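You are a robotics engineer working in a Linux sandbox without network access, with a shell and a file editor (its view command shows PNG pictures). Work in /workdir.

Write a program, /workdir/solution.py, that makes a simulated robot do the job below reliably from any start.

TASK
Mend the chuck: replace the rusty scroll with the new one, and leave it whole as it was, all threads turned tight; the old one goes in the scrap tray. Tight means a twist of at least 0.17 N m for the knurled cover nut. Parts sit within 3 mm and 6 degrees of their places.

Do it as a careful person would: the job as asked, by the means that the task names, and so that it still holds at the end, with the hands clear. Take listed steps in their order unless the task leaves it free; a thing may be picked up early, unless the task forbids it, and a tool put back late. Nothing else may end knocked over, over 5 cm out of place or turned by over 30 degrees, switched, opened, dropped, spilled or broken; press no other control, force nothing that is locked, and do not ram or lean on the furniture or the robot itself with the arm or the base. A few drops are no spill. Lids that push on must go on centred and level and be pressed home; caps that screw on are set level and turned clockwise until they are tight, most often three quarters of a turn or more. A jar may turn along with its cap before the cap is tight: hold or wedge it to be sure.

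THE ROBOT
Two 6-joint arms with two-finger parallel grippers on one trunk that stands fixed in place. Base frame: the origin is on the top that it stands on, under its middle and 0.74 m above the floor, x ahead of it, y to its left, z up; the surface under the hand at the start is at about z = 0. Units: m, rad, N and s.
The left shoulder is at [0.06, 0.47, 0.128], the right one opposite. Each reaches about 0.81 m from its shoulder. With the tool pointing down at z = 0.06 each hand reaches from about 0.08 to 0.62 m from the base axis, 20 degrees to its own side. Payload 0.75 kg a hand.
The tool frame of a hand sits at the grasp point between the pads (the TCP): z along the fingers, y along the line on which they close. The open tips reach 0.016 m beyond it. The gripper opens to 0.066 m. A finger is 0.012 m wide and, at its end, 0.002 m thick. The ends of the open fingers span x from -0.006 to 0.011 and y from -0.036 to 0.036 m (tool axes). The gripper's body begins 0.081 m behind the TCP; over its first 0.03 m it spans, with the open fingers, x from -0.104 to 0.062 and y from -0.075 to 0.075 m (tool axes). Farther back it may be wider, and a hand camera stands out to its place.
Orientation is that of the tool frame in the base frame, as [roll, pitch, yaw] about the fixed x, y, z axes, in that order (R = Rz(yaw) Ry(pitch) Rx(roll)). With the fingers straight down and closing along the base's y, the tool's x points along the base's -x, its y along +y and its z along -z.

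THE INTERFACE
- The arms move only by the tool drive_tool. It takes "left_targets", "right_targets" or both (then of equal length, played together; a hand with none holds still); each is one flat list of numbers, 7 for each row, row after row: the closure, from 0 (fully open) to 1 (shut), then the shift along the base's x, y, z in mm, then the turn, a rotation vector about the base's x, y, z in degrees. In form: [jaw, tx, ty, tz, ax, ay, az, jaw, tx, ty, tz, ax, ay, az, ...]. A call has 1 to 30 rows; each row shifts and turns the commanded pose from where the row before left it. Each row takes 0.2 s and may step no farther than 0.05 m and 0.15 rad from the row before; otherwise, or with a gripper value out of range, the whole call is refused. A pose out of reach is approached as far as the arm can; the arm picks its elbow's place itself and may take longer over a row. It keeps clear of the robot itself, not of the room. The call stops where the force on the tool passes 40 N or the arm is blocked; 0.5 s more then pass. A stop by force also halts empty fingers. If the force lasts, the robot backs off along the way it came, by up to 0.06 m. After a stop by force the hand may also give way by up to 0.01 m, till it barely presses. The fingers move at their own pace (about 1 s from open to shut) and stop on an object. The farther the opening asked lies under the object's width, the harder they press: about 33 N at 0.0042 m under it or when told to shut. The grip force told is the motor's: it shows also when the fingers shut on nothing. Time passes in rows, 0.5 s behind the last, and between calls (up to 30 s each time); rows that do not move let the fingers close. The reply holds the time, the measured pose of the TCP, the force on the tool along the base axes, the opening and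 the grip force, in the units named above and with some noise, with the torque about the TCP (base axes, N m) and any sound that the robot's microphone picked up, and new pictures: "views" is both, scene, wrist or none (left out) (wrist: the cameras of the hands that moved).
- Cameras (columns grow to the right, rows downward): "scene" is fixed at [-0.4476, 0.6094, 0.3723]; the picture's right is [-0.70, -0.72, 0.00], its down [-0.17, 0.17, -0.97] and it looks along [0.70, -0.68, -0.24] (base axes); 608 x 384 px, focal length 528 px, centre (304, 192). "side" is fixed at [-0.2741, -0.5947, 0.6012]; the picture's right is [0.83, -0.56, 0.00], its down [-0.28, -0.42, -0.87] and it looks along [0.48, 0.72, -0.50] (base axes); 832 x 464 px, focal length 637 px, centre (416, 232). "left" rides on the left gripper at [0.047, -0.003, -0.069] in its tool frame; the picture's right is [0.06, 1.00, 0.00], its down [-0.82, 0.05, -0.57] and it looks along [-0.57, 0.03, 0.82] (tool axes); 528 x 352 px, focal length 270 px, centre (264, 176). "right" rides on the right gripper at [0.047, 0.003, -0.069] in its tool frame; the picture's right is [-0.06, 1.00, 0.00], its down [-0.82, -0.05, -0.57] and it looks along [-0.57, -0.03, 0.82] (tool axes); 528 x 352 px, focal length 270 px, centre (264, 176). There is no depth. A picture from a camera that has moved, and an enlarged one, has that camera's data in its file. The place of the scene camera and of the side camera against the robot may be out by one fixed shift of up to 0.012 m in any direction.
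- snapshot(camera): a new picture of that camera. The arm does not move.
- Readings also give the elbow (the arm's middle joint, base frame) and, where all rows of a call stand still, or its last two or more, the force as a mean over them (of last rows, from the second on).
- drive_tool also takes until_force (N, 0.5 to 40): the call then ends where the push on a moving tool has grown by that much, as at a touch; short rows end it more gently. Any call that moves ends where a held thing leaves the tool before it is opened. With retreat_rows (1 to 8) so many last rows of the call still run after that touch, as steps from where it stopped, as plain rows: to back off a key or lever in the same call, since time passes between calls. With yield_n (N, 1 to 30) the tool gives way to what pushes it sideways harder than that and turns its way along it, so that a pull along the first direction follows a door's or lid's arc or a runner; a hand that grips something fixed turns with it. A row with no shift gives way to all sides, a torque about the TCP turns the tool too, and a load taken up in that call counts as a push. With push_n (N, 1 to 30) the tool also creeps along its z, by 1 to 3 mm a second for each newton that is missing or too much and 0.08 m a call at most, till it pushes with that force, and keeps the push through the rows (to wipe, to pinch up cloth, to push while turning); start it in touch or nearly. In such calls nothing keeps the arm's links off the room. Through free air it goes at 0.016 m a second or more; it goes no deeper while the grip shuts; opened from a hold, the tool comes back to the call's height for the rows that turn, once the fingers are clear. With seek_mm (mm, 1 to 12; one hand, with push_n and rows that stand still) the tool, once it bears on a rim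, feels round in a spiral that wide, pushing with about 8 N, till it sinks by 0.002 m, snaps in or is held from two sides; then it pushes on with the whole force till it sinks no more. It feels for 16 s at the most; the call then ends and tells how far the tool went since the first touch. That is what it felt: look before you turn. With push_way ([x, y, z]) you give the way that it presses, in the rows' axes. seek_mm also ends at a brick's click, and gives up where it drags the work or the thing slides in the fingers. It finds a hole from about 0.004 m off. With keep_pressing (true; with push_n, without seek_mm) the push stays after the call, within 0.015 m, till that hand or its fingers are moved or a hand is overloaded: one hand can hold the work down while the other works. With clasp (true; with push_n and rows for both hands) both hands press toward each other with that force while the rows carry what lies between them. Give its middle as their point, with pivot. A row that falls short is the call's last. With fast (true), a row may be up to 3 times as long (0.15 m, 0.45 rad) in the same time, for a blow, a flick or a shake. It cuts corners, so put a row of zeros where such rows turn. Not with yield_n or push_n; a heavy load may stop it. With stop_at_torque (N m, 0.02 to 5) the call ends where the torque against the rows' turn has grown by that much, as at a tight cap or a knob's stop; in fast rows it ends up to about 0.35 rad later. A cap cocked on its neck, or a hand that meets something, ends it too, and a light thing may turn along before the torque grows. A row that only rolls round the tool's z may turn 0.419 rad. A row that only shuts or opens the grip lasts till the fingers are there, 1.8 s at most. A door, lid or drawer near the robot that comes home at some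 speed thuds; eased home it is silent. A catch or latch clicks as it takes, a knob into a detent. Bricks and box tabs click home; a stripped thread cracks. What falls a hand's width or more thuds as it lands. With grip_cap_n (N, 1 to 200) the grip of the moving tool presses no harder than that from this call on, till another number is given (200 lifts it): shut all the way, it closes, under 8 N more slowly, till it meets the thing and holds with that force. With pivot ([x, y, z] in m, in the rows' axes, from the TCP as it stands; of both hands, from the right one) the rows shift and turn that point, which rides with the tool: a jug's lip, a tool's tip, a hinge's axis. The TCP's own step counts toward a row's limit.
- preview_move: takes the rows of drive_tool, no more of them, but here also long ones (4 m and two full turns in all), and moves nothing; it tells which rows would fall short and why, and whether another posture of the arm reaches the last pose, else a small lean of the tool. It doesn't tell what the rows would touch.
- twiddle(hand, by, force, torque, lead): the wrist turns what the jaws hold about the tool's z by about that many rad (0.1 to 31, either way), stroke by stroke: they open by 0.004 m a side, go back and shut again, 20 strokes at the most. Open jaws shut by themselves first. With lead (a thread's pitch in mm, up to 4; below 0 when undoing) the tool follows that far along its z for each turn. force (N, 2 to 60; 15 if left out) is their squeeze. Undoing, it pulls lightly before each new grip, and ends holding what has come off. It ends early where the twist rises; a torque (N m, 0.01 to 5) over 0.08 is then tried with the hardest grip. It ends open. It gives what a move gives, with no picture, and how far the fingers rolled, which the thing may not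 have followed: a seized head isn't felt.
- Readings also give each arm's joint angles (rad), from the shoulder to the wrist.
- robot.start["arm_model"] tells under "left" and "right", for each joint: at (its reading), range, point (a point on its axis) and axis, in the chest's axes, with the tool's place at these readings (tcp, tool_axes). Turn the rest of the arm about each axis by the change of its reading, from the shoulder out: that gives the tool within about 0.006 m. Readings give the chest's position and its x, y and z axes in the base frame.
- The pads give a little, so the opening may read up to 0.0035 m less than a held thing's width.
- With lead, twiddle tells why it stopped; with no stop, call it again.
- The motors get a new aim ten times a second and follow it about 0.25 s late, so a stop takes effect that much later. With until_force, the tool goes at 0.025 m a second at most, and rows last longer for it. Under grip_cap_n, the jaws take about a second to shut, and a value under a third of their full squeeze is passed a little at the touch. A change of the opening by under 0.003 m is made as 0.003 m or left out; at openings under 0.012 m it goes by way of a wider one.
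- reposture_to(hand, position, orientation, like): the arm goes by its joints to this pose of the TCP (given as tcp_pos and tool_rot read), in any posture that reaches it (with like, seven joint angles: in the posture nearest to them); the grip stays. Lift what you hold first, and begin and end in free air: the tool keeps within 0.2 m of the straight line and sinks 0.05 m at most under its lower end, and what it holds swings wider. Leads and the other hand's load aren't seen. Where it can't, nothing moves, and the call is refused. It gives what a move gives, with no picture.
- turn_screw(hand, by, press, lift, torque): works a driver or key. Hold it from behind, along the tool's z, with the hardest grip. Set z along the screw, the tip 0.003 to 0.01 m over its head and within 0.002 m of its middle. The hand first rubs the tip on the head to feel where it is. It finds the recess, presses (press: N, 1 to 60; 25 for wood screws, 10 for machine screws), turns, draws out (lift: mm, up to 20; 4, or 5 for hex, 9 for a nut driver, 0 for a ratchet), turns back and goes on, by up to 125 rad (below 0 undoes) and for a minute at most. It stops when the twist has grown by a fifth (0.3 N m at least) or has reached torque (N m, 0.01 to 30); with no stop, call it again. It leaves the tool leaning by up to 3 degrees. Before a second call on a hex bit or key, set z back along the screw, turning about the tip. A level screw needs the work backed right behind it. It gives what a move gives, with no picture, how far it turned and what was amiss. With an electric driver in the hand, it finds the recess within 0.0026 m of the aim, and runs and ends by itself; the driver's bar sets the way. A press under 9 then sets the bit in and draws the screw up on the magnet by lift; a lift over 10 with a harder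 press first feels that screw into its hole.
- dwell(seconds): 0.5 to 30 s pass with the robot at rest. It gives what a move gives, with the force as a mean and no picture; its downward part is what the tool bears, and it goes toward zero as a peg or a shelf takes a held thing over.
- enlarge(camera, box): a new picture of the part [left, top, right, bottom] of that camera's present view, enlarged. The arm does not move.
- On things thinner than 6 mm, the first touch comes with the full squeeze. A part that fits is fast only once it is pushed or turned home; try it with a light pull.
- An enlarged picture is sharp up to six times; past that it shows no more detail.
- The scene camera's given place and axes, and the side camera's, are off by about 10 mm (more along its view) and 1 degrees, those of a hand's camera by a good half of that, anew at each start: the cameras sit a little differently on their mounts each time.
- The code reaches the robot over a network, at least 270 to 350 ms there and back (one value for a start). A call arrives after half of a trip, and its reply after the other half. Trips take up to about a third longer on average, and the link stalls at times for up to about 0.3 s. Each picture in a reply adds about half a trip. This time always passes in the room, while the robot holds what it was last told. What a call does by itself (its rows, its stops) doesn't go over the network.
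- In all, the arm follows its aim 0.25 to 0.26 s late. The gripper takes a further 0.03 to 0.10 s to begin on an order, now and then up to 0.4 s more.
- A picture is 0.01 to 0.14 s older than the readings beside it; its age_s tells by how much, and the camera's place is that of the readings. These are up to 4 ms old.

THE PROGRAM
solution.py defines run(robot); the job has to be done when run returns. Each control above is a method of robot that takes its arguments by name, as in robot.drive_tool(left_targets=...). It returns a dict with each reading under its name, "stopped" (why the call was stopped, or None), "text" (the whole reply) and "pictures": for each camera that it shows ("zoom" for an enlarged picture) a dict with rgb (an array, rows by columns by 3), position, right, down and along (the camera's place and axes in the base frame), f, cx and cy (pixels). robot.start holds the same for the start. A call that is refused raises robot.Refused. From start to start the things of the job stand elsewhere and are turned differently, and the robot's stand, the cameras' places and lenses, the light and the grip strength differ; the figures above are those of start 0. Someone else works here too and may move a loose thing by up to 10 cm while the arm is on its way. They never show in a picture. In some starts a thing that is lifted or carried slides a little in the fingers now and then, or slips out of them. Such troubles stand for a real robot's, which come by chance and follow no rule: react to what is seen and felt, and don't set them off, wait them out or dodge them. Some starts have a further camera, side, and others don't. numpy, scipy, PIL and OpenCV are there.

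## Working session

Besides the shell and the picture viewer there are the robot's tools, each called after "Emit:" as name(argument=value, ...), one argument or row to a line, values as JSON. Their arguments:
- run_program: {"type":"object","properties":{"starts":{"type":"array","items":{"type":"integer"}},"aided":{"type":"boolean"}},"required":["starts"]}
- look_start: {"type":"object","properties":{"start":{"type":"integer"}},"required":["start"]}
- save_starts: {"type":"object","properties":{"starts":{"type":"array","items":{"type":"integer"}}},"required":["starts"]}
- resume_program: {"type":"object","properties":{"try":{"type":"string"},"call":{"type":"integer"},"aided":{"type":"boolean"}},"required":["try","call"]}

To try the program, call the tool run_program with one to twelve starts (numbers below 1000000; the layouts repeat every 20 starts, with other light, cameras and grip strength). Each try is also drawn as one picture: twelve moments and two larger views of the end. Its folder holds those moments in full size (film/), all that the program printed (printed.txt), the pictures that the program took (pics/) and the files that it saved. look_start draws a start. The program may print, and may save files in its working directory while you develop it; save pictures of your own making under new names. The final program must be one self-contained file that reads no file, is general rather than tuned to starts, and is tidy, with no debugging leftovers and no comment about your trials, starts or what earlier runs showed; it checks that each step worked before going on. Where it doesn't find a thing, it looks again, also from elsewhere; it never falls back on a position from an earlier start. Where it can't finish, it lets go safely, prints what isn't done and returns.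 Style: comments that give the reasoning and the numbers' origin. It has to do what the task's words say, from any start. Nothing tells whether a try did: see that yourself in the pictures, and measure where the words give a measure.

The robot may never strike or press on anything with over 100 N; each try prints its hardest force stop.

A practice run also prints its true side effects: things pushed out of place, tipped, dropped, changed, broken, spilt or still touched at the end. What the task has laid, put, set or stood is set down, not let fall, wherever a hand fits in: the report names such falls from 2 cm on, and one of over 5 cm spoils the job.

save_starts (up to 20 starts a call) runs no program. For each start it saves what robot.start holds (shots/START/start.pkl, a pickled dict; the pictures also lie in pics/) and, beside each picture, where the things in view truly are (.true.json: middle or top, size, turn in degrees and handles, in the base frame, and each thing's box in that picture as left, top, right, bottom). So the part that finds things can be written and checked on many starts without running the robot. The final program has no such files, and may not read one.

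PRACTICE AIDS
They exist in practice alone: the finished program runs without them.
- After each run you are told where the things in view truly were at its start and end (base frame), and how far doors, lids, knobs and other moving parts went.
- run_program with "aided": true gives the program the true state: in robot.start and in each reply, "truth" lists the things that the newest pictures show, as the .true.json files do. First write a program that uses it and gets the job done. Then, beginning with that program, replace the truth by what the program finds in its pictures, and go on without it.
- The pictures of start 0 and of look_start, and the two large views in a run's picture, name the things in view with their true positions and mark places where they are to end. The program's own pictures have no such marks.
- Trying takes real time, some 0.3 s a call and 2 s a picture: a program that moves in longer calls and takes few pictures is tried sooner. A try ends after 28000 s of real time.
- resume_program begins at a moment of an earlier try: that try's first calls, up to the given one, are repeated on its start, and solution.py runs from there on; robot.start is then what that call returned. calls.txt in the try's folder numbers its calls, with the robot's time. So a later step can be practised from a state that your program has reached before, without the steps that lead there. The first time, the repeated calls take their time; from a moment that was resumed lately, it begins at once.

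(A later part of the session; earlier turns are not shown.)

View /workdir/w/show.png

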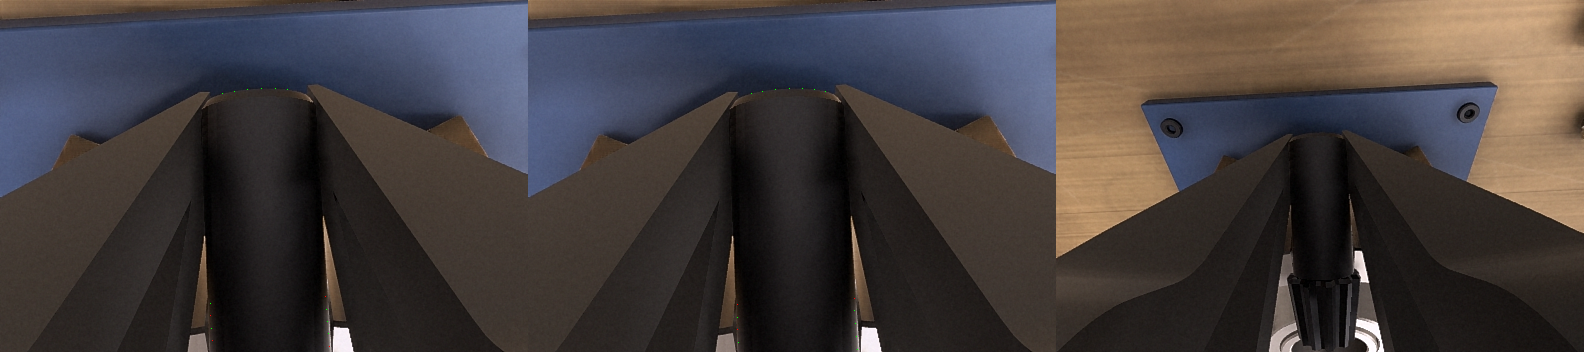

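```bash
cd /workdir && cat mk.sh && wc -l src/*.py && grep -n "def enter" -A95 src/*.py | head -170
```

```text
#!/bin/bash
# usage: mk.sh ["python line" ...]   (debug build)
cd /workdir; cat src/[a-f]_*.py src/dbg.py > solution.py; for l in "$@"; do if [ -f "$l" ]; then cat "$l"; else echo "$l"; fi >> solution.py; done; python3 -m py_compile solution.py
   104 src/a_geom.py
   215 src/b_vision.py
   216 src/c_shapes.py
   365 src/d_arm.py
   131 src/dbg.py
    62 src/e_table.py
   838 src/f_job.py
  1931 total
src/f_job.py:672:    def enter(self, hand, part):
src/f_job.py-673-        """Put the held part into its seat (a nut: on its thread) and keep hold; False if it stays high."""
src/f_job.py-674-        k = part.kind
src/f_job.py-675-        self.travel(hand, shifted(self.home(hand), UP * (k.clear + 0.02)))
src/f_job.py-676-        self.measure_held(hand)
src/f_job.py-677-        T = self.home(hand)
src/f_job.py-678-        inward = part.seat[:3, 0] * (k is PINION)
src/f_job.py-679-        above = shifted(T, UP * (k.clear + 0.004) + 0.002 * inward)
src/f_job.py-680-        if hand.descend(above):
src/f_job.py-681-            hand.settle(above, 0.0005)
src/f_job.py-682-            if k is PINION:
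src/f_job.py-683-                # The head is wider than the slot. It goes down 2 mm clear of the wall and is then drawn out
src/f_job.py-684-                # against that, which fixes its place along the shaft. Should it catch on the rim, it tips in the
src/f_job.py-685-                # fingers with too little force to be felt, so it is measured anew.
src/f_job.py-686-                hand.touch(shifted(T, UP * 0.004 + 0.002 * inward))
src/f_job.py-687-                if hand.tool[2, 3] < T[2, 3] + 0.008:
src/f_job.py-688-                    hand.settle(shifted(T, UP * 0.002 - 0.0025 * inward), tries=2)
src/f_job.py-689-                    hand.touch(depth=0.012)
src/f_job.py-690-                self.measure_held(hand)
src/f_job.py-691-            else:
src/f_job.py-692-                hand.touch(T, 0.006)
src/f_job.py-693-                if hand.tool[2, 3] > T[2, 3] + (0.0007 if k is NUT else 0.002):
src/f_job.py-694-                    # It bears on an edge, or has slid in the fingers: feel round for the way in and measure anew.
src/f_job.py-695-                    hand.drive([STILL] * 10, push_n=6 if k is NUT else 10, seek_mm=3 if k is NUT else 4)
src/f_job.py-696-                    hand.touch(depth=hand.tool[2, 3] - T[2, 3] + 0.006)
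src/f_job.py-697-                    self.measure_held(hand)
src/f_job.py-698-            T = self.home(hand)
src/f_job.py-699-            # Little of a pinion shows between the fingers, so its fit may be 4 mm out. Caught on the rim it stays
src/f_job.py-700-            # twice as high, and from less it sinks into its slot by itself.
src/f_job.py-701-            miss, (aside, high) = gap(T, hand.tool), (0.006, 0.006) if k is PINION else (0.004, 0.0022)
src/f_job.py-702-            if norm(miss[:2]) < aside and miss[2] < high and norm(miss[3:]) < 0.15:
src/f_job.py-703-                return True
src/f_job.py-704-        hand.move(shifted(T, UP * (k.clear + 0.012)), step=0.005)
src/f_job.py-705-        return False
src/f_job.py-706-
src/f_job.py-707-    def insert(self, hand, part):
src/f_job.py-708-        if not self.enter(hand, part):
src/f_job.py-709-            return False
src/f_job.py-710-        self.release(hand)
src/f_job.py-711-        return self.seated(hand, part)
src/f_job.py-712-
src/f_job.py-713-    # The nuts. The wrist turns them stroke by stroke. Between the strokes the fingers go up over the nut, as there is
src/f_job.py-714-    # no room to swing them past the cover's hub, and they come down on the stud's axis again.
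src/f_job.py-715-
src/f_job.py-716-    def regrip(self, nut, height, roll):
src/f_job.py-717-        """Let go of the nut, which stands so high over its seat, turn the wrist to this angle and grip it again."""
src/f_job.py-718-        hand = self.right
src/f_job.py-719-
src/f_job.py-720-        def pose(above):
src/f_job.py-721-            return downward(nut.seat[:3, 3] + UP * (height + NUT.grip[2] + above), heading(hand.tool) + np.pi)
src/f_job.py-722-        for _ in range(3):
src/f_job.py-723-            hand.set_jaws(NUT.opening)
src/f_job.py-724-            hand.move(pose(0.003), pose(0.026))
src/f_job.py-725-            hand.roll(roll - hand.q[5])
src/f_job.py-726-            if hand.descend(pose(0)):
src/f_job.py-727-                hand.set_jaws(0)
src/f_job.py-728-                if hand.holds(nut):
src/f_job.py-729-                    return True
src/f_job.py-730-        return False
src/f_job.py-731-
src/f_job.py-732-    def stroke(self, nut, turned, angle, **options):
src/f_job.py-733-        """Grip the nut, which stands so many rad off its seat, and turn it; gives the new count and if it stopped."""
src/f_job.py-734-        hand = self.right
src/f_job.py-735-        if not self.regrip(nut, np.clip(turned * PITCH, 0, THREAD), -math.copysign(STROKE / 2, angle)):
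src/f_job.py-736-            return turned, False
src/f_job.py-737-        before = hand.q[5]
src/f_job.py-738-        stopped = hand.roll(angle, **options)
src/f_job.py-739-        return turned - (hand.q[5] - before), stopped
src/f_job.py-740-
src/f_job.py-741-    @staticmethod
src/f_job.py-742-    def holds_down(hand):
src/f_job.py-743-        """Pull lightly: a nut that is on its thread holds the hand down, a loose one comes along."""
src/f_job.py-744-        T = hand.tool
src/f_job.py-745-        for z in (0.004, 0.007, 0.01):
src/f_job.py-746-            hand.move(shifted(T, UP * z))
src/f_job.py-747-            if hand.force[2] < PULL:
src/f_job.py-748-                break
src/f_job.py-749-        return hand.tool[2, 3] < T[2, 3] + 0.003
src/f_job.py-750-
src/f_job.py-751-    def unscrew(self, nut):
src/f_job.py-752-        """Turn the nut till it is off its thread, and keep hold of it. A tight one is first broken loose slowly.
src/f_job.py-753-        From its seat the turns are counted; a nut that was found on its stud is tried after each stroke."""
src/f_job.py-754-        hand = self.right
src/f_job.py-755-        turned = np.clip(nut.pose[2, 3] - nut.seat[2, 3] - 0.003, 0, THREAD - 0.002) / PITCH
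src/f_job.py-756-        tight = turned == 0
src/f_job.py-757-        for _ in range(16):
src/f_job.py-758-            if tight:
src/f_job.py-759-                turned, tight = self.stroke(nut, 0, -0.5, step=0.1)[0], False
src/f_job.py-760-            else:
src/f_job.py-761-                turned, tight = self.stroke(nut, turned, -STROKE, stop_at_torque=0.15)
src/f_job.py-762-            if not hand.holds(nut):
src/f_job.py-763-                return
src/f_job.py-764-            z = hand.tool[2, 3]
src/f_job.py-765-            counted_off = turned * PITCH > THREAD + 0.0001 and not tight
src/f_job.py-766-            if counted_off if nut.built_in else not self.holds_down(hand):
src/f_job.py-767-                nut.pose = shifted(nut.seat, UP * (THREAD + hand.tool[2, 3] - z))
```

```bash
cd /workdir && grep -n "def measure_held" -A60 src/*.py | cut -d- -f3- | head -100; cat w/x_907.py; cat w/x_907c.py; cat w/t_held4.py
```

```text
src/f_job.py:352:    def measure_held(hand):
        """Fit the part in the fingers. The pads fix it along y and about x; it may slide down, and a pinion's
        head may be pushed up. The known pose is given a start over those."""
        k, outline = hand.load.kind, hand.load.outline(hand.tool @ hand.held)
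        if (k is NUT and abs(hand.skew) > 0.3) or (k is PINION and hand.held[0, 0] > -0.5):
            return      # held this way, the fingers hide it
        shot = hand.look(MIDDLE if k in (NUT, PINION) else None)
        shot.T = hand.mount
        spread = np.array([0.002, 0.0004, 0.003, 0.01, 0.008 if k is PINION else 0.04, 0.08 if k is COVER else 0.005])
        fits = [Fit(shot, outline, shifted(hand.held, UP * slide), spread, COARSE) for slide in np.arange(4) * 0.004]
        fit = max(fits, key=lambda f: f.score + 0.1 * (f is fits[0]))
        if k is PINION and fit.score < 0.5:
            spread[4] = 0.08
            tipped = [nudged(hand.held, np.array([0, 0, -0.017, 0, -1, 0]) * a) for a in np.arange(0.2, 0.7, 0.15)]
            fits = [fit] + [Fit(shot, outline, T, spread, COARSE) for T in tipped]
            fit = max(fits, key=lambda f: f.score + 0.2 * (f is fits[0]))
        if fit.score > 0.45:
            hand.held = fit.T

    @staticmethod
    def seated(hand, part):
        """Check from above, at two heights if need be, that the part which was let go lies in its seat, a little
        better than the task's 3 mm; if not, it is to be found anew. Only a pinion has room to be that far off, along
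        its shaft and inward, so that bound leaves twice the fit's error of 0.6 mm to spare."""
        spread = np.array([0.003, 0.003, 0.001 if part.kind is PINION else 0.002, 0.01, 0.01, 0.03])
        seat = part.nearest_seat(part.pose)
        for _ in range(2):
            fit = best_fit(hand.look(), part.kind.outline, seat, spread, MEDIUM, tries=4, enough=0.85)
            miss = gap(seat, fit.T)
            inward = miss[:3] @ seat[:3, 0] * (part.kind is PINION)
            if fit.score > 0.35 and norm(miss[:2]) < 0.0025 and miss[2] < 0.0028 and inward < 0.0018:
                part.pose = part.seat
                return True
            hand.rise(0.012)
        part.pose = seat
        return False

    # Picking up

    def carry(self, hand, part, deliver):
        """Pick the part up and deliver it. Where it slips out, find it and begin again; where it is held
        awkwardly or three times does not go home, put it down for a new grip."""
        misses = 0
        for _ in range(14):
            try:
                if hand.load is None and not self.pick(hand, part):
                    self.let_go(hand, part)
                    part.pose = part.pose.copy()        # no longer taken as built in
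                elif misses == 3 or (hand.awkward and deliver != self.park):
                    misses = 0
                    self.park(hand, part)
                elif deliver(hand, part):
                    return
                else:
                    misses += 1
            except Slipped:
                print(f'The {part.name} slipped out of the fingers; looking for it.')
                part.pose, part.has_fallen = self.fallen(part, hand.tool @ hand.held), True
                self.let_go(hand, part)
                if part is self.old:        # it is heavy enough to shove the tray
                    self.find_tray()
RESUME='060_start907/cp_11.pkl'; LAST=11
_restore=restore
def restore(robot,path):
    n,i,job=_restore(robot,path)
    for h in (job.right,job.left): h.take(robot.start)
    h=job.right; h.closure=1.0; p=job.pinions[0]
    P=p.lying(np.zeros(3),0); h.load=p; h.held=inv(P@p.grasp(0))@P
    job.table.bare |= job.table.disc(p.pose[:3,3],0.036)
    Job.measure_held(h)
    return 669,i,job
_touch=Hand.touch
def touch(self,*a,**k):
    r=_touch(self,*a,**k)
    if self.load and self.load.kind is PINION:
        self.look(); log('  after touch tool',P3(self.tool),'est',P3(self.tool@self.held),truth_of('pinion',self.tool@self.held))
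    return r
Hand.touch=touch
X={'n':0}
_enter=Job.enter
def enter(self,hand,part):
    X['n']+=1; seat=part.seat
    if X['n'] in (1,):
        log('INJECT seat 6 mm outward'); part.seat=shifted(seat,-0.0065*seat[:3,0])
    try: return _enter(self,hand,part)
    finally: part.seat=seat
Job.enter=enter
exec(open('/workdir/w/t_held3.py').read().split("def v1")[0])
def one(d):
    s=load(d); s.T=d['mount']; T=d['fit']; t=min(d['truth'],key=lambda t:norm(np.array(t['centre'])-T[:3,3])); held=d['held']
    if norm(np.array(t['centre'])-T[:3,3])>0.05: return None
    true=t['tilt']-90-np.degrees(math.asin((d['tool']@held)[2,0]))
    spread=np.array([0.002,0.0004,0.003,0.01,0.008,0.005]); o=pinion_outline
    f0=Fit(s,o,held,spread,COARSE)
    if f0.score>0.62 and abs(true)<6: return None
    fits=[f0]+[Fit(s,o,shifted(held,UP*sl),spread,COARSE) for sl in np.arange(1,4)*0.004]
    fit=max(fits,key=lambda f:f.score+0.1*(f is fits[0]))
    spread[4]=0.08
    b=max((Fit(s,o,nudged(held,TIP*a),spread,COARSE) for a in -np.arange(0.2,0.7,0.15)),key=lambda f:f.score)
    return d['run'],d['i'],round(true,1),round(fit.score,2),round(b.score,2),round(-np.degrees(gap(held,b.T)[4]),1)
if __name__=='__main__':
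    R=[r for r in Pool(2).map(one,rows) if r]
    print(len(rows),len(R),sum(r[3]<0.5 for r in R))
    for r in R:
        if abs(r[2])>=6 or (r[3]<0.6 and r[4]>r[3]+0.1): print(*r)
```

```bash
cd /workdir && cat src/f_job.py | sed -n 1,352p
```

```text
# --------------------------------------------------------------------------------------------------------- The job

HIGH = 0.3          # at this height the fingertips pass over everything on the table
TALL = 0.18         # a way that needs more than this crosses something taller than the chuck
NEAREST = 0.19      # nearer to its shoulder than this, a hand would meet its own arm
MOST_LEAN = 0.63    # leant further, the camera or the gripper's body would come down on the table
STROKE = 5.6        # of the last joint's full turn, this much is used on a nut

# Places (x, y, yaw in degrees) from which the right camera covers its half of the table. They overlap, so that what
# the fingers hide in one view shows in another, and they differ in posture, as the calibration needs.
LOOKOUTS = np.array([(0.17, -0.2, 90), (0.14, -0.25, 0), (0.22, -0.33, -40), (0.3, -0.42, 110), (0.22, -0.25, 190),
                     (0.32, -0.56, 20)]) * (1, 1, np.pi / 180)
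FINGER_VIEWS = (OPEN, 0.04, 0.02)


class Job:
    def __init__(self, robot):
        self.right, self.left = Hand(robot, 'right'), Hand(robot, 'left')
        self.table = Table()
        self.chuck = None       # its pose
        self.tray = None        # its pose, give or take a quarter turn
        self.barred = []        # grasps on the way to which a hand met something
        self.bumps = []         # discs of the height map where a load met something on what had been bare table
        # The seats are given in the chuck's frame here, and moved once the chuck has been found.
        ordinals = ('first', 'second', 'third')
        self.nuts = [Part(f'{nth} nut', NUT, 'grey', upright(s + UP * LID)) for nth, s in zip(ordinals, STUDS)]
        self.cover = Part('cover', COVER, 'green', upright(UP * 0.088))
        self.pinions = [Part(f'{nth} pinion', PINION, 'black', upright(0.056 * level(a) + UP * 0.077, a + np.pi))
                        for nth, a in zip(ordinals, SLOT_ANGLES)]
        self.old = Part('rusty scroll', SCROLL, 'rust', upright(UP * 0.0555))
        self.new = Part('new scroll', SCROLL, 'steel', upright(UP * 0.0555))
        self.parts = [*self.nuts, self.cover, *self.pinions, self.old, self.new]

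    def steps(self):
        """The whole job, in its order, as (description, action)."""
        def each(verb, parts, deliver):
            return [(f'{verb} the {p.name}', functools.partial(self.carry, self.right, p, deliver)) for p in parts]
        return [('find the chuck and the new scroll', self.survey),
                ('find the scrap tray', self.survey_left),
                *each('take off', [*self.nuts, self.cover, *self.pinions], self.park),
                ('put the rusty scroll in the scrap tray', self.scrap),
                *each('fit', [self.new, *self.pinions, self.cover], self.insert),
                *each('screw on and tighten', self.nuts, self.screw_on)]

    # Keeping clear. The arms know nothing of the room, so every low move is laid over a height map.

    def heights(self, without=None):
        """The height map. The robot's own are the mast at the origin, which leans back, and the arms' feet."""
        things = [((0, 0), 0.055, 0.11), (self.right.shoulder, 0.09, 0.2), (self.left.shoulder, 0.09, 0.2)]
        things += [((-0.39 * (z - 0.11), 0), 0.025, z + 0.02) for z in np.arange(0.11, 0.5, 0.04)]
        things += [(self.chuck[:3, 3], 0.118, 0.004), (self.chuck[:3, 3], 0.066, RIM)]      # its site and body
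        things += [(stud, 0.004, STUD_TOP) for stud in apply(self.chuck, STUDS)] + self.bumps
        if self.tray is not None:
            things.append((self.tray[:3, 3], 0.108, 0.032))
        things += [disc for p in self.parts if p.pose is not None and p is not without for disc in p.discs()]
        plate = (abs(apply(inv(self.chuck), self.table.cells)[..., :2]) < PLATE).all(2)
        return np.maximum(self.table.heights(things), plate * 0.011)        # as high as its bolts' heads

    def way(self, hand, target):
        """Poses that lead to the target, or as low over it as is clear. The way is kept low, as a part may slip out:
        it rises only where something stands, and draws in toward the shoulder to get round what is tall."""
        studs = self.table.disc(self.chuck[:3, 3], 0.066) * STUD_TOP        # too thin to be met one by one
        heights = ndimage.maximum_filter(np.maximum(self.heights(hand.load), studs), 7)     # 12 mm to spare
        points = hand.points

        def clear(T):       # as its joints reverse, an arm sags by up to 10 mm, and by 17 mm when stretched to 0.58 m
            spare = np.interp(norm(T[:2, 3] - hand.shoulder[:2]), (0.48, 0.58), (0.016, 0.027))
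            return T[2, 3] + max(0, self.table.intrusion(heights, T, points).max() + spare)
        corners = [hand.tool] + [hand.tool_at(q) for q in hand.path_to([target], 0.015)]
        if hand.load and hand.load.kind is PINION:
            corners = self.round_chuck(corners, hand.held)
        low = min(hand.tool[2, 3], target[2, 3])
        for T in corners[1:-1]:
            reach, outward = norm(T[:2, 3] - hand.shoulder[:2]), level(hand.outward(T[:3, 3]))
            for r in np.arange(max(reach, NEAREST), NEAREST - 0.005, -0.01):
                T[:3, 3] = hand.shoulder + r * outward + UP * low
                if clear(T) < max(TALL, low + 0.001):
                    break
        poses = corners[:1]
        for A, B in zip(corners, corners[1:]):
            n = math.ceil(norm(gap(A, B)[:2]) / 0.02 + 1e-6)
            poses += [nudged(A, gap(A, B) * k / n) for k in range(1, n + 1)]
        # Rise once and sink once, and always rise before moving on.
        need = np.array([clear(T) for T in poses])
        need[1:-1] = ndimage.maximum_filter1d(need, 3)[1:-1]
        need = np.minimum(np.maximum.accumulate(need), np.maximum.accumulate(need[::-1])[::-1])
        way = []
        for i, T in enumerate(poses):
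            for z in (need[i], need[i:i + 2].max()):
                pose = shifted(T, UP * (z - T[2, 3]))
                if not way or norm(gap(way[-1], pose)) > 0.001:
                    way.append(pose)
        return way

    def round_chuck(self, poses, held):
        """Bend a way that crosses the open chuck round its front: no finger gets at a pinion that falls inside."""
        c = self.chuck[:3, 3]
        places = np.array([(T @ held)[:3, 3] for T in poses]) * [1, 1, 0]
        if norm(places - c, axis=1).min() > 0.05:       # the cavity's radius is 0.048
            return poses
        ends = [math.atan2(*(p - c)[1::-1]) for p in places[[0, -1]]]
        corners = np.array([places[0], *(c + 0.08 * level(a) for a in np.linspace(*ends, 12)), places[-1]])
        along = np.r_[0, np.cumsum(norm(np.diff(corners, axis=0), axis=1))]
        bent = np.transpose([np.interp(np.linspace(0, along[-1], len(poses)), along, x) for x in corners.T])
        return [shifted(T, by) for T, by in zip(poses, bent - places)]

    def travel(self, hand, target):
        """Go the way to the target, leaning where it is too high to reach. After a stop, try once more, higher."""
        way = []
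        for T in self.way(hand, target):
            leant = hand.within_reach(T) if T[2, 3] > 0.12 else None
            way.append(T if leant is None else leant)
        for _ in range(2):
            stopped = hand.move(*way, rest=1)
            if norm(gap(hand.tool, way[-1])[:3]) < 0.02:
                return
            way = way[int(np.argmin([norm(gap(hand.tool, T)) for T in way])):]
            if stopped:
                hand.rise(0.03)
                way = [shifted(T, UP * 0.03) for T in way[:-1]] + way[-1:]
        raise GiveUp(f'the {hand.side} arm is held up on its way')

    @staticmethod
    def go_high(hand, x, y, yaw):
        """Go straight up and then to a place above everything; False if that is out of reach."""
        T = hand.within_reach(downward([x, y, HIGH], yaw))
        if T is None:
            return False
        first = hand.within_reach(shifted(hand.tool, UP * max(0, HIGH - 0.01 - hand.tool[2, 3])))
        hand.move(*([] if first is None else [first]), T, step=0.03, rest=2)
        return True

    def withdraw(self, hand):
        """Take the hand up in front of its own shoulder, out of the other's way."""
        x, y, _ = hand.shoulder
        self.go_high(hand, x + 0.2, y * 0.8, 0)

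    # Finding the chuck and the tray

    def survey(self):
        """Find the chuck, calibrate the right arm by it, map the table and find the new scroll."""
        hand = self.right
        self.withdraw(self.left)
        self.go_high(hand, *LOOKOUTS[0])
        hand.balance()
        shots = [self.sight(hand) for place in LOOKOUTS if self.go_high(hand, *place)]
        if self.chuck is None:
            raise GiveUp('the chuck is not in sight')
        # The first sighting was rough, and the arm's foot has taken up its error. Hand that back to the chuck.
        self.chuck[:2, 3] -= hand.errors[12:14]
        hand.errors[12:14] = 0
        views = [(0, 0.22, 0), (70, 0.21, 0), (150, 0.21, 0), (90, 0.19, -12), (110, 0.17, 0)]
        shots += self.sight_closely(hand, views)
        for part in self.parts:
            part.seat = self.chuck @ part.seat
            part.pose = None if part is self.new else part.seat
        for shot in shots:
            shot.T = hand.tool_at(shot.q) @ hand.mount
            self.table.note(shot)
        if not any(self.follow_up(hand, self.new, shot) for shot in shots):
            self.find(hand, self.new)

    def survey_left(self):
        """Calibrate the left arm by the chuck while that is still closed, and find the tray."""
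        hand, c = self.left, self.chuck[:3, 3]
        self.withdraw(self.right)
        for width in FINGER_VIEWS:
            hand.sight_fingers(width)
        yaw = hand.outward(c)
        self.go_high(hand, *(c - 0.18 * level(yaw))[:2], yaw)
        hand.balance()
        self.sight(hand)
        yaw = math.degrees(yaw)
        self.sight_closely(hand, [(yaw, 0.22, 0), (yaw + 70, 0.21, 0), (yaw - 60, 0.2, 0), (yaw, 0.17, 0)])
        self.find_tray()
        self.withdraw(hand)

    def sight(self, hand):
        """Calibrate from where the hand stands, by its fingers if they are still wanted and by the closed chuck."""
        if len(hand.finger_sightings) < len(FINGER_VIEWS):
            hand.sight_fingers(FINGER_VIEWS[len(hand.finger_sightings)])
        shot = hand.look()
        self.sight_chuck(hand, shot, closed_chuck)
        return shot

    def sight_closely(self, hand, views):
        """Sight the chuck in postures like those of the work, given as yaw, height and lean (angles in degrees)."""
        c, shots = self.chuck[:3, 3], []
        for yaw, z, lean in views:
            yaw = math.radians(yaw)
            T = hand.within_reach(downward(c - 0.03 * level(yaw) + UP * z, yaw, math.radians(lean)), c + UP * LID)
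            if T is not None:
                hand.move(shifted(T, UP * max(0, hand.tool[2, 3] - T[2, 3]) / 2), T, step=0.03, rest=2)
                shots.append(self.sight(hand))
        if len(hand.sightings) < 3 or not hand.finger_sightings:
            raise GiveUp(f'the {hand.side} camera does not make out the chuck and the fingers')
        return shots

    def sight_chuck(self, hand, shot, shape):
        """Look for the chuck in the shot and, if it is there, calibrate the arm by it. Till the arm is known it is
        sought at every green spot; the leaflet's drawings of it fail the fit, or do not stand on the table."""
        if len(hand.sightings) > 1:
            priors = [self.chuck]
        else:
            yaws = np.radians(np.arange(0, 360, 15)) if self.chuck is None else [heading(self.chuck)]
            priors = [upright(p, yaw) for p in self.table.blobs(shot, 'green', LID, *COVER.blob)[:4] for yaw in yaws]
        if not priors:
            return
        spread = np.array([0.02] * 3 + [0.08] * 3)      # an uncalibrated camera is some 5 degrees off
        rough = max((Fit(shot, shape, T, spread, COARSE) for T in priors), key=lambda f: f.hits)
        fit = best_fit(shot, shape, rough.T, spread / 2, COARSE)
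        if fit.score >= 0.7 and fit.points >= 150 and tilt(fit.T) < 0.25 and abs(fit.T[2, 3]) < 0.06:
            if self.chuck is None:
                self.chuck = upright(fit.T[:3, 3] * [1, 1, 0], heading(fit.T))
            hand.add_sighting(shot, fit, self.chuck)

    def find_tray(self):
        """Look for the red tray, 0.15 m square, over the left half of the table. It counts once it has been
        seen from right above; the camera looks back under the hand, so the TCP stands 0.08 m short of it."""
        hand, c = self.left, self.chuck[:3, 3]
        places = [] if self.tray is None else [(*self.tray[:2, 3], hand.outward(c))]
        places += [(c[0], c[1] + 0.3, -np.pi / 2), (c[0], c[1] + 0.2, 0), (0.3, 0.3, np.pi / 2), (0.3, 0.45, 0)]
        for x, y, yaw in places:
            for _ in range(2):
                if not self.go_high(hand, *(np.array([x, y, 0]) - 0.08 * level(yaw))[:2], yaw):
                    break
                shot = hand.look()
                self.table.note(shot)
                found = self.table.blobs(shot, 'red', 0.024, 0.07, 0.085)
                if not found:
                    break
                if norm(found[0][:2] - (x, y)) < 0.04:
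                    # Taken as complex numbers, the points of a square have fourth powers that tell its turn.
                    red = self.table.flatten(shot, 'red', 0.024)[0] & self.table.disc(found[0], 0.115)
                    points = (self.table.cells[red] - found[0]) @ [1, 1j, 0]
                    self.tray = upright(found[0], np.angle(-(points ** 4).sum()) / 4)
                    return
                x, y = found[0][:2]
        raise GiveUp('the scrap tray is not in sight')

    # Finding and measuring the parts. A loose part is never taken on trust: it may have rolled or been moved.

    def find(self, hand, part):
        """Measure where the part is: at its last known place, else near it, else anywhere on the hand's half."""
        views = []
        if part.pose is not None:
            if self.inspect(hand, part, part.pose):
                return
            p, yaw = part.pose[:3, 3], heading(hand.tool) + np.pi
            views = [(*(p - 0.08 * level(yaw + a))[:2], yaw + a) for a in (0, 2.1, -2.1)]
        mirror = 1 if hand is self.right else -1
        for place in [*views, *LOOKOUTS * (1, mirror, mirror)]:
            hand.set_jaws(OPEN)
            if self.go_high(hand, *place):
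                shot = hand.look()
                self.table.note(shot)
                if self.follow_up(hand, part, shot):
                    return
        if part.kind is not PINION or norm(part.pose[:3, 3] - part.seat[:3, 3]) > 0.06:
            raise GiveUp(f'the {part.name} is not in sight')
        part.pose = part.seat       # dark on dark, it may have dropped into its slot unseen; the grip will tell

    def follow_up(self, hand, part, shot):
        """Take a close look at everything in the shot that may be the part."""
        guesses = self.candidates(part, shot)
        if part.kind in (SCROLL, COVER) and part.pose is not None and part.over_seat:
            guesses = itertools.chain(guesses, self.perched(part, shot, part.pose))
        return any(self.inspect(hand, part, guess) for guess in guesses)

    def candidates(self, part, shot):
        """The poses of the spots, on the table or on the chuck, that have the part's colour and outline
        and are not some other known thing; the likeliest first."""
        k, heights, found = part.kind, self.heights(part), []
        others = [p for p in self.parts if p is not part and p.pose is not None]
        tip = 0.02 if k in (NUT, PINION) else 0.12      # the wide parts may lie aslant on something
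        for floor in (0, LID):
            for p in self.table.blobs(shot, part.colour, floor + 0.012, *k.blob):
                p = p + UP * floor
                on_chuck = norm(p[:2] - self.chuck[:2, 3]) < 0.065
                taken = any(norm(other.pose[:3, 3] - p) < 0.6 * other.kind.radius + 0.007
                            for other in others if floor == 0 or other.kind is k)
                if taken or on_chuck != (floor > 0) or heights[self.table.index(p)] > floor + 2 * k.radius + 0.01:
                    continue
                fit = part.likeliest(shot, part.ways_to_lie(p), [0.006] * 3 + [tip, tip, 0.2], MEDIUM)
                found.append((part.likeness(shot, fit), part.standing(part.foot(fit.T, floor), fit.T[:3, :3])))
        return [T for likeness, T in sorted(found, key=lambda item: -item[0]) if likeness > 0.7]

    @staticmethod
    def perched(part, shot, guess):
        """The pose of a part that has come to lie higher or lower than guessed, maybe aslant, if there is one."""
        poses = [shifted(guess, UP * z) for z in np.arange(-0.042, 0.05, 0.007) if guess[2, 3] + z > -0.002]
        fit = part.likeliest(shot, poses, [0.008, 0.008, 0.005, 0.12, 0.12, 0.15], COARSE)
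        if part.likeness(shot, fit) > 0.62:
            yield fit.T

    def hover(self, hand, T):
        """Go over the grasp T to look at it. Where the neighbours keep the hand high, it stands back along
        its fingers, as from right above a leant hand would have the part outside its picture."""
        self.travel(hand, shifted(T, UP * 0.045))
        high = hand.tool[2, 3] - T[2, 3]
        if high > 0.07:
            self.travel(hand, shifted(T, T[:3, 2] * high / T[2, 2]))

    def inspect(self, hand, part, guess):
        """Hover over the guessed pose and fit the part's outline, till it is seen from right over its grasp, where
        what is left of the arm's error cancels. On success the part's pose is set."""
        before = part.pose
        for _ in range(5):
            part.pose = guess
            T = None if guess is None else self.grasp(hand, part)
            if T is None:
                break
            hand.set_jaws(part.opening(T))
            try:
                self.hover(hand, T)
            except GiveUp:      # it may yet be seen elsewhere
                break
            shot = hand.look()
            self.table.note(shot)
            spread = np.r_[0.005, 0.005, 0.003, [0.06 if tilt(guess) > 0.08 else 0.015] * 2, 0.1]
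            fit = best_fit(shot, part.outline(guess), guess, spread, COARSE, tries=8, enough=0.8)
            if (part.kind is NUT or part is self.old) and not part.at_seat:
                fit = self.way_up(part, shot, fit, spread)
            if part.likeness(shot, fit) < (0.5 if part.over_seat else 0.6):     # the chuck hides some edges
                guess = next(itertools.chain(self.candidates(part, shot), self.perched(part, shot, guess)), None)
            elif norm(gap(guess, fit.T)[:3]) > 0.008:
                guess = fit.T
            else:
                part.pose = fit.T
                return True
        part.pose = before
        return False

    @staticmethod
    def way_up(part, shot, fit, spread):
        """The fit for the way in which a loose part lies. Unless the guessed one leaves no doubt, all are tried.
        Upside down a nut shows the same two circles as upright and more, so that reading is given a start."""
        fits = [fit]
        if fit.rough_score < 0.93:
            floor = apply(part.pose, NUT.hull)[:, 2].min() if part.kind is NUT else 0
            fits.append(part.likeliest(shot, part.ways_to_lie(part.foot(fit.T, floor)), spread, COARSE))
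        fit = max(fits, key=lambda f: part.likeness(shot, f))
        if part.kind is not NUT:
            return fit
        T = fit.T @ rigid(turn([0, np.pi, 0]), 2 * DISC)
        flipped = best_fit(shot, part.outline(T), T, spread, COARSE, tries=3)
        return max(fit, flipped, key=lambda f: part.likeness(shot, f) + 0.12 * (tilt(f.T) > 2.8))

    @staticmethod
    def measure_held(hand):
```

```bash
cd /workdir && cat src/f_job.py | sed -n 388,672p; sed -n 767,840p src/f_job.py
```

```text
    # Picking up

    def carry(self, hand, part, deliver):
        """Pick the part up and deliver it. Where it slips out, find it and begin again; where it is held
        awkwardly or three times does not go home, put it down for a new grip."""
        misses = 0
        for _ in range(14):
            try:
                if hand.load is None and not self.pick(hand, part):
                    self.let_go(hand, part)
                    part.pose = part.pose.copy()        # no longer taken as built in
                elif misses == 3 or (hand.awkward and deliver != self.park):
                    misses = 0
                    self.park(hand, part)
                elif deliver(hand, part):
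                    return
                else:
                    misses += 1
            except Slipped:
                print(f'The {part.name} slipped out of the fingers; looking for it.')
                part.pose, part.has_fallen = self.fallen(part, hand.tool @ hand.held), True
                self.let_go(hand, part)
                if part is self.old:        # it is heavy enough to shove the tray
                    self.find_tray()
        raise GiveUp(f'the {part.name} would not go to its place')

    def fallen(self, part, T):
        """Where a part that fell from the pose T is likely to lie."""
        if norm(T[:2, 3] - part.seat[:2, 3]) < 0.01:
            return part.seat if part.kind is PINION else shifted(part.nearest_seat(T), UP * part.kind.landing)
        floor = min(self.heights(part)[self.table.index(T[:3, 3])], T[2, 3])
        return part.lying(np.r_[T[:2, 3], floor if floor > 0.02 else 0], heading(T))

    def grasps(self, hand, part):
        """The ways to take the part, the best first: with the wrist's roll near its middle and no lean."""
        k, pose = part.kind, part.pose
        outward = hand.outward(pose[:3, 3])
        around = np.radians(sorted(range(-160, 161, 20), key=abs))
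        if k is SCROLL and part.toppled(pose):
            # Its hub is out of reach, so one finger goes into the bore and the other outside the edge.
            face = pose @ rigid(turn([0, np.pi, 0]), -UP * 0.002)
            poses = [face @ downward([0, 0, 0], outward - heading(face) + a) for a in around]
            return [shifted(T, wall * T[:3, 1] - k.pad * T[:3, 0]) for T in poses for wall in (0.0335, -0.0335)]
        if part.toppled(pose):
            # Grip it across its disc, leaning toward its face. Put down with the opposite lean, it comes upright
            # or nearer to it. The tips stay 5 mm over the table.
            faces = outward + around if tilt(pose) > 2.8 else [math.atan2(pose[1, 2], pose[0, 2])]
            middle = apply(pose, DISC)
            pads = middle + UP * max(0, 0.009 - middle[2])
            poses = [downward(pads, yaw + back * np.pi, lean if back else -lean)
                     for lean in (MOST_LEAN, MOST_LEAN / 2, 0) for yaw in faces for back in (1, 0)]
            return [shifted(T, -0.012 * T[:3, 2] - 0.003 * T[:3, 0]) for T in poses]
        leans = (0, 0.25, -0.25, 0.5, -0.5) if k in (NUT, PINION) else (0,)
        if k is PINION:         # by its tail, else by its middle or, with the hand a quarter turn off, by its two ends
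            ways = [(False, yaw) for yaw in (0, 0.1, -0.1, 0.2, -0.2)]
            ways += [(True, yaw) for yaw in (0, np.pi / 2, -np.pi / 2, np.pi)] + [(False, np.pi)]
            return [pose @ part.grasp(yaw, lean, midway) for lean in leans for midway, yaw in ways]
        if k is COVER:          # toward a stud's hole, so that the camera sees how the cover is turned
            to_seat = heading(part.seat) - hand.outward(part.seat[:3, 3])
            yaws = sorted(STUD_ANGLES, key=lambda a: abs(wrap(to_seat + a)))
        else:
            yaws = outward - heading(pose) + around
        return [pose @ part.grasp(yaw, lean) for lean in leans for yaw in yaws]

    def grasp(self, hand, part):
        """The first grasp that is within reach, also as high up as the part may have to be lifted, and clear of the
        neighbours; else the one that is least hampered; else None."""
        heights = ndimage.maximum_filter(self.heights(part), 3)
        choices = []
        for T in self.grasps(hand, part):
            above = hand.within_reach(shifted(T, UP * (part.kind.clear + 0.05)), most=0.35)
            T = hand.within_reach(T if above is None else rigid(above[:3, :3], T[:3, 3]), most=0.35)
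            if T is None:
                continue
            cost = (self.table.intrusion(heights, T, hand_points(part.opening(T))) - 0.002).clip(0).sum()
            cost += 0.03 * sum(norm(gap(T, B) * np.repeat([30, 1], 3)) < 0.5 for B in self.barred)
            if cost == 0 or part.at_seat:
                return T
            choices.append((cost, T))
        return min(choices, key=lambda choice: choice[0])[1] if choices else None

    def pick(self, hand, part):
        """Grip the part and lift it; False if that fails."""
        if not part.built_in:
            self.find(hand, part)
        T = self.grasp(hand, part)
        if T is None:
            raise GiveUp(f'the {part.name} is out of reach')
        miss = gap(hand.tool, T)
        if part.built_in or norm(miss[:2]) > 0.015 or norm(miss[3:]) > 0.3:
            hand.set_jaws(part.opening(T))
            self.travel(hand, shifted(T, UP * 0.04))
        if part.built_in and hand is self.left:         # this arm has had fewer sightings
            self.sight_chuck(hand, hand.look(), open_chuck)
        if part.kind is NUT and part.at_seat:
            self.unscrew(part)
        elif hand.descend(T):
            hand.set_jaws(0)
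        elif hand.tool[2, 3] > T[2, 3] + 0.002:
            self.barred.append(T)
        if not hand.holds(part):
            return False
        # The pads centre the part, unless they hold just its wall, and they square a pinion's shaft.
        held = inv(hand.tool) @ part.pose
        if abs(held[1, 3]) < 0.02:
            held[1, 3] = 0
        if part.kind is PINION and abs(held[1, 0]) < 0.7:
            shaft = held[:3, 0] * [1, 0, 1] / norm(held[::2, 0])
            across = np.array([0, np.sign(held[1, 1]), 0])
            held[:3, :3] = np.c_[shaft, across, np.cross(shaft, across)]
        hand.load, hand.held = part, held
        if part.pose[2, 3] < 0.02:
            self.table.bare |= self.table.disc(part.pose[:3, 3], part.kind.radius + 0.008)
        return self.lift(hand)

    def lift(self, hand):
        """Draw the part straight up, in steps that feel for a jam, till it is free; False if it is stuck."""
        part, T = hand.load, hand.tool
        height = 0.022 + part.kind.clear * part.at_seat
        for z in [*np.arange(0.004, height - 0.003, 0.007), height]:
            if hand.move(shifted(T, UP * z)) or hand.force[2] < STUCK:
                hand.touch(T, 0.004)
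                return False
        self.measure_held(hand)
        return True

    # Putting down

    @staticmethod
    def let_go(hand, part):
        hand.set_jaws(max(part.opening(hand.tool), min(OPEN, hand.width + 0.008)))
        hand.rise(0.035)

    def release(self, hand):
        """Let go of a part that has been put down: first just a little, so that it settles between the fingers."""
        part = hand.load
        hand.relax()
        part.pose = hand.tool @ hand.held
        hand.set_jaws(hand.width + 0.005)
        hand.drive([STILL] * 4)
        self.let_go(hand, part)

    def set_down(self, hand, rest):
        """Lower the part to this pose till it or the fingertips bear, and let go. False if they met something
        on the way; what the arm and the fit may err by together is allowed for with 6 mm."""
        def too_high():
            return apply(hand.tool, hand.points)[:, 2].min() > apply(rest, hand.load.kind.hull)[:, 2].min() + 0.006
        self.travel(hand, shifted(rest @ inv(hand.held), UP * 0.025))
        self.measure_held(hand)
        T = rest @ inv(hand.held)
        hand.descend(shifted(T, UP * 0.008))
        hand.touch(T, 0.009)
        if too_high():      # the part may only have slid down in the fingers
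            self.measure_held(hand)
        if too_high():
            hand.rise(0.03)
            return False
        self.release(hand)
        return True

    @staticmethod
    def resting(hand, p, yaw):
        """The pose in which to put the load down at p: as it should lie, or as near to that as the hand can lean."""
        lean = np.clip(-hand.skew - hand.load.kind.pitch, -MOST_LEAN, MOST_LEAN)
        return hand.load.standing(p, (downward(p, yaw, lean) @ hand.held)[:3, :3])

    def free_spot(self, hand, part):
        """The nearest pose on bare table with a low way to it and room for the hand, also to take the part again."""
        k, table, now = part.kind, self.table, hand.tool
        heights = self.heights(part)
        bare = ndimage.binary_closing(table.bare, iterations=2) & (heights < 0.02)
        bare &= ~table.disc(self.chuck[:3, 3], 0.11)
        for other in self.parts:
            if other is not part and other.pose is not None:
                bare &= ~table.disc(other.pose[:3, 3], other.kind.radius)
        room = ndimage.distance_transform_edt(bare) * table.CELL
        arm = table.cells - hand.shoulder
        reach, inward = norm(arm, axis=2), -np.sign(hand.shoulder[1]) * arm[..., 1]
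        heights = ndimage.maximum_filter(heights, 7)
        points = hand_points(k.opening)
        points = points[points[:, 2] < -0.02]       # the tips have their room from the margin

        def rests(p):
            for roll in sorted(np.arange(-2.5, 2.6, 0.5), key=lambda roll: abs(roll - hand.q[5])):
                yield self.resting(hand, p, hand.outward(p) - roll)

        def fits(rest):
            put = rest @ inv(hand.held)
            take = rest @ part.grasp(0) if k is PINION else downward(rest[:3, 3] + k.grip, heading(put) + np.pi)
            return all(table.intrusion(heights, T, points).max() < -0.005 and hand.reaches(T) for T in (put, take))

        # First ask for an open finger's room all round and an easy posture; on a crowded table, for less.
        wishes = ((0.028, 0.21, 0.03, TALL), (0.024, NEAREST, -0.03, TALL), (0.016, 0.17, -0.03, 0.25))
        for margin, nearest, rear, highest in wishes:
            good = (room > k.radius + margin) & (reach > nearest) & (reach < 0.45)
            good &= (table.cells[..., 0] > rear) & (arm[..., 0] > -inward)
            spots = table.cells[::2, ::2][good[::2, ::2]]
            for p in spots[np.argsort(norm(spots - now[:3, 3], axis=1))]:
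                rest = next(filter(fits, rests(p)), None) if good[table.index(p)] else None
                if rest is None:
                    continue
                way = self.way(hand, shifted(rest @ inv(hand.held), UP * 0.025))
                if all(T[2, 3] < highest for T in way if norm(T[:2, 3] - now[:2, 3]) > 0.1):
                    return rest
                good &= ~table.disc(p, 0.025)
        raise GiveUp(f'there is no room to put the {part.name} down')

    def park(self, hand, part):
        rest = self.free_spot(hand, part)
        if not self.set_down(hand, rest):
            self.bumps.append((rest[:3, 3], part.kind.radius, 0.032))       # as high as the loose things are
            return False
        part.pose = part.lying(part.pose[:3, 3] * [1, 1, 0], heading(part.pose))
        return True

    def scrap(self):
        self.withdraw(self.right)
        self.find_tray()
        place = self.tray
        self.carry(self.left, self.old, self.put_in_tray)
        try:
            if self.old.has_fallen:
                self.return_tray(self.left, place)
        except GiveUp as reason:        # the chuck is still worth mending
            print(f'Not done: make sure that the scrap tray is at its place, as {reason}.')
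        self.withdraw(self.left)

    def put_in_tray(self, hand, part):
        """Set the part down on the tray's floor. If it meets a wall, or no red shows all round it afterwards
        (in shadow that looks like rust), the tray has been moved: look for it again."""
        floor = self.tray[:3, 3] + UP * 0.004
        if self.set_down(hand, self.resting(hand, floor, hand.outward(floor))):
            shot, p = hand.look(), part.pose[:3, 3]
            (red, seen), (dull_red, _) = (self.table.flatten(shot, colour, 0.01) for colour in ('red', 'rust'))
            around = seen & self.table.disc(p, 0.064) & ~self.table.disc(p, 0.054)
            if (red | dull_red)[around].sum() > 0.8 * around.sum():
                return True
        elif not self.park(hand, part):
            return False
        self.find_tray()
        return False

    def return_tray(self, hand, place):
        """Drag the tray back till it is well within the 5 cm and 30 degrees that the task allows. It is pinched
        by the top 12 mm of a wall, at first of the one that faces its place, so that it trails the hand."""
        for attempt in range(5):
            self.find_tray()
            p, angle = self.tray[:3, 3], wrap(4 * twist(self.tray, place)) / 4
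            shift = place[:3, 3] - p
            if norm(shift) < 0.03 and abs(angle) < 0.3:
                return
            walls = sorted(heading(self.tray) + np.arange(4) * np.pi / 2, key=lambda a: -level(a) @ shift)
            wall = walls[attempt // 2]
            yaw = min(wall + np.pi / 2, wall - np.pi / 2, key=lambda a: abs(wrap(a - hand.outward(p))))
            T = downward(p + 0.073 * level(wall) + UP * 0.036, yaw)
            goal = downward(p + shift + 0.073 * level(wall + angle) + UP * 0.038, yaw + angle)
            if hand.reaches(T) and hand.reaches(goal):
                hand.set_jaws(0.026)
                self.travel(hand, shifted(T, UP * 0.03))
                if hand.descend(T):
                    hand.set_jaws(0)
                    hand.move(goal, step=0.005, rest=2)
                    hand.relax()
                hand.set_jaws(0.02)
                hand.rise(0.035)
                hand.set_jaws(OPEN)
        raise GiveUp('it could not be dragged back')

    # Building in

    @staticmethod
    def home(hand):
        """The tool's pose that puts the load on its seat. A round part is turned to suit the wrist."""
        part = hand.load
        seat = part.seat
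        if part.kind in (SCROLL, NUT):
            yaw = hand.outward(seat[:3, 3]) + (STROKE / 2 if part.kind is NUT else 0)
            seat = upright(seat[:3, 3], yaw - heading(hand.tool) - np.pi + heading(hand.tool @ hand.held))
        elif part.kind is COVER:
            ways = (spun(seat, a) for a in SLOT_ANGLES)
            seat = next((T for T in ways if hand.reaches(T @ inv(hand.held))), seat)
        return shifted(seat, UP * part.kind.landing) @ inv(hand.held)

    def enter(self, hand, part):
                nut.pose = shifted(nut.seat, UP * (THREAD + hand.tool[2, 3] - z))
                return
        raise GiveUp(f'the {nut.name} does not come off')

    def screw_on(self, hand, nut):
        """Start the nut with one stroke, make sure that it has taken the thread, run it down and tighten it."""
        if not self.enter(hand, nut):
            return False
        before = hand.q[5]
        hand.roll(STROKE / 2 - before, stop_at_torque=0.12)
        if not self.holds_down(hand):
            return False
        hand.load, nut.pose = None, nut.seat.copy()
        drag = self.run_down(nut, THREAD / PITCH - (hand.q[5] - before))
        tight = drag is not None and self.tighten(nut, drag)
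        self.let_go(hand, nut)
        return tight and self.seated(hand, nut)

    def run_down(self, nut, turned):
        """Turn the nut till it bears, slowly in the last stroke. Gives the torque that the wrist's own friction
        reads on a free nut, or None if the nut did not stop within half a turn of its seat."""
        hand, drags = self.right, []
        for _ in range(11):
            step = 0.38 if turned > STROKE + 1 else 0.13
            turned, stopped = self.stroke(nut, turned, STROKE, step=step, stop_at_torque=0.12)
            if not hand.holds(nut):
                break
            if not stopped:
                drags.append(hand.torque[2])
            elif turned < np.pi and drags:
                return np.median(drags)
        return None

    def tighten(self, nut, drag):
        """Turn on in small steps till the pads slide on the knurl, which is at 0.2 to 0.35 N m. The second highest
        reading counts, against noise, and up to three new grips aim at half as much again as is asked."""
        hand, twists, reached = self.right, [], 0
        for _ in range(4):
            if reached > 1.5 * TIGHT or not self.regrip(nut, 0, 0):
                break
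            for _ in range(9):
                hand.roll(0.05)
                twists.append(hand.torque[2] - drag)
            reached = sorted(twists)[-2]
        return reached > TIGHT

    def leave(self):
        """Put down whatever is still held, on a free spot or else straight down, and take both hands away."""
        for hand in (self.right, self.left):
            with contextlib.suppress(GiveUp, Slipped):
                if hand.load:
                    self.park(hand, hand.load)
            with contextlib.suppress(Slipped):
                if hand.load:
                    hand.touch(depth=hand.tool[2, 3])
            if hand.closure == 1:
                hand.set_jaws(min(OPEN, hand.width + 0.016))
            self.withdraw(hand)


def run(robot):
    job = Job(robot)
    steps = job.steps()
    try:
        while steps:
            steps[0][1]()
            steps.pop(0)
        print('The chuck is whole again with the new scroll, and the rusty one is in the scrap tray.')
    except (GiveUp, robot.Refused) as reason:
        print(f'Stopped: {reason}. Not done:', '; '.join(description for description, _ in steps))
    with contextlib.suppress(robot.Refused):
        job.leave()
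```

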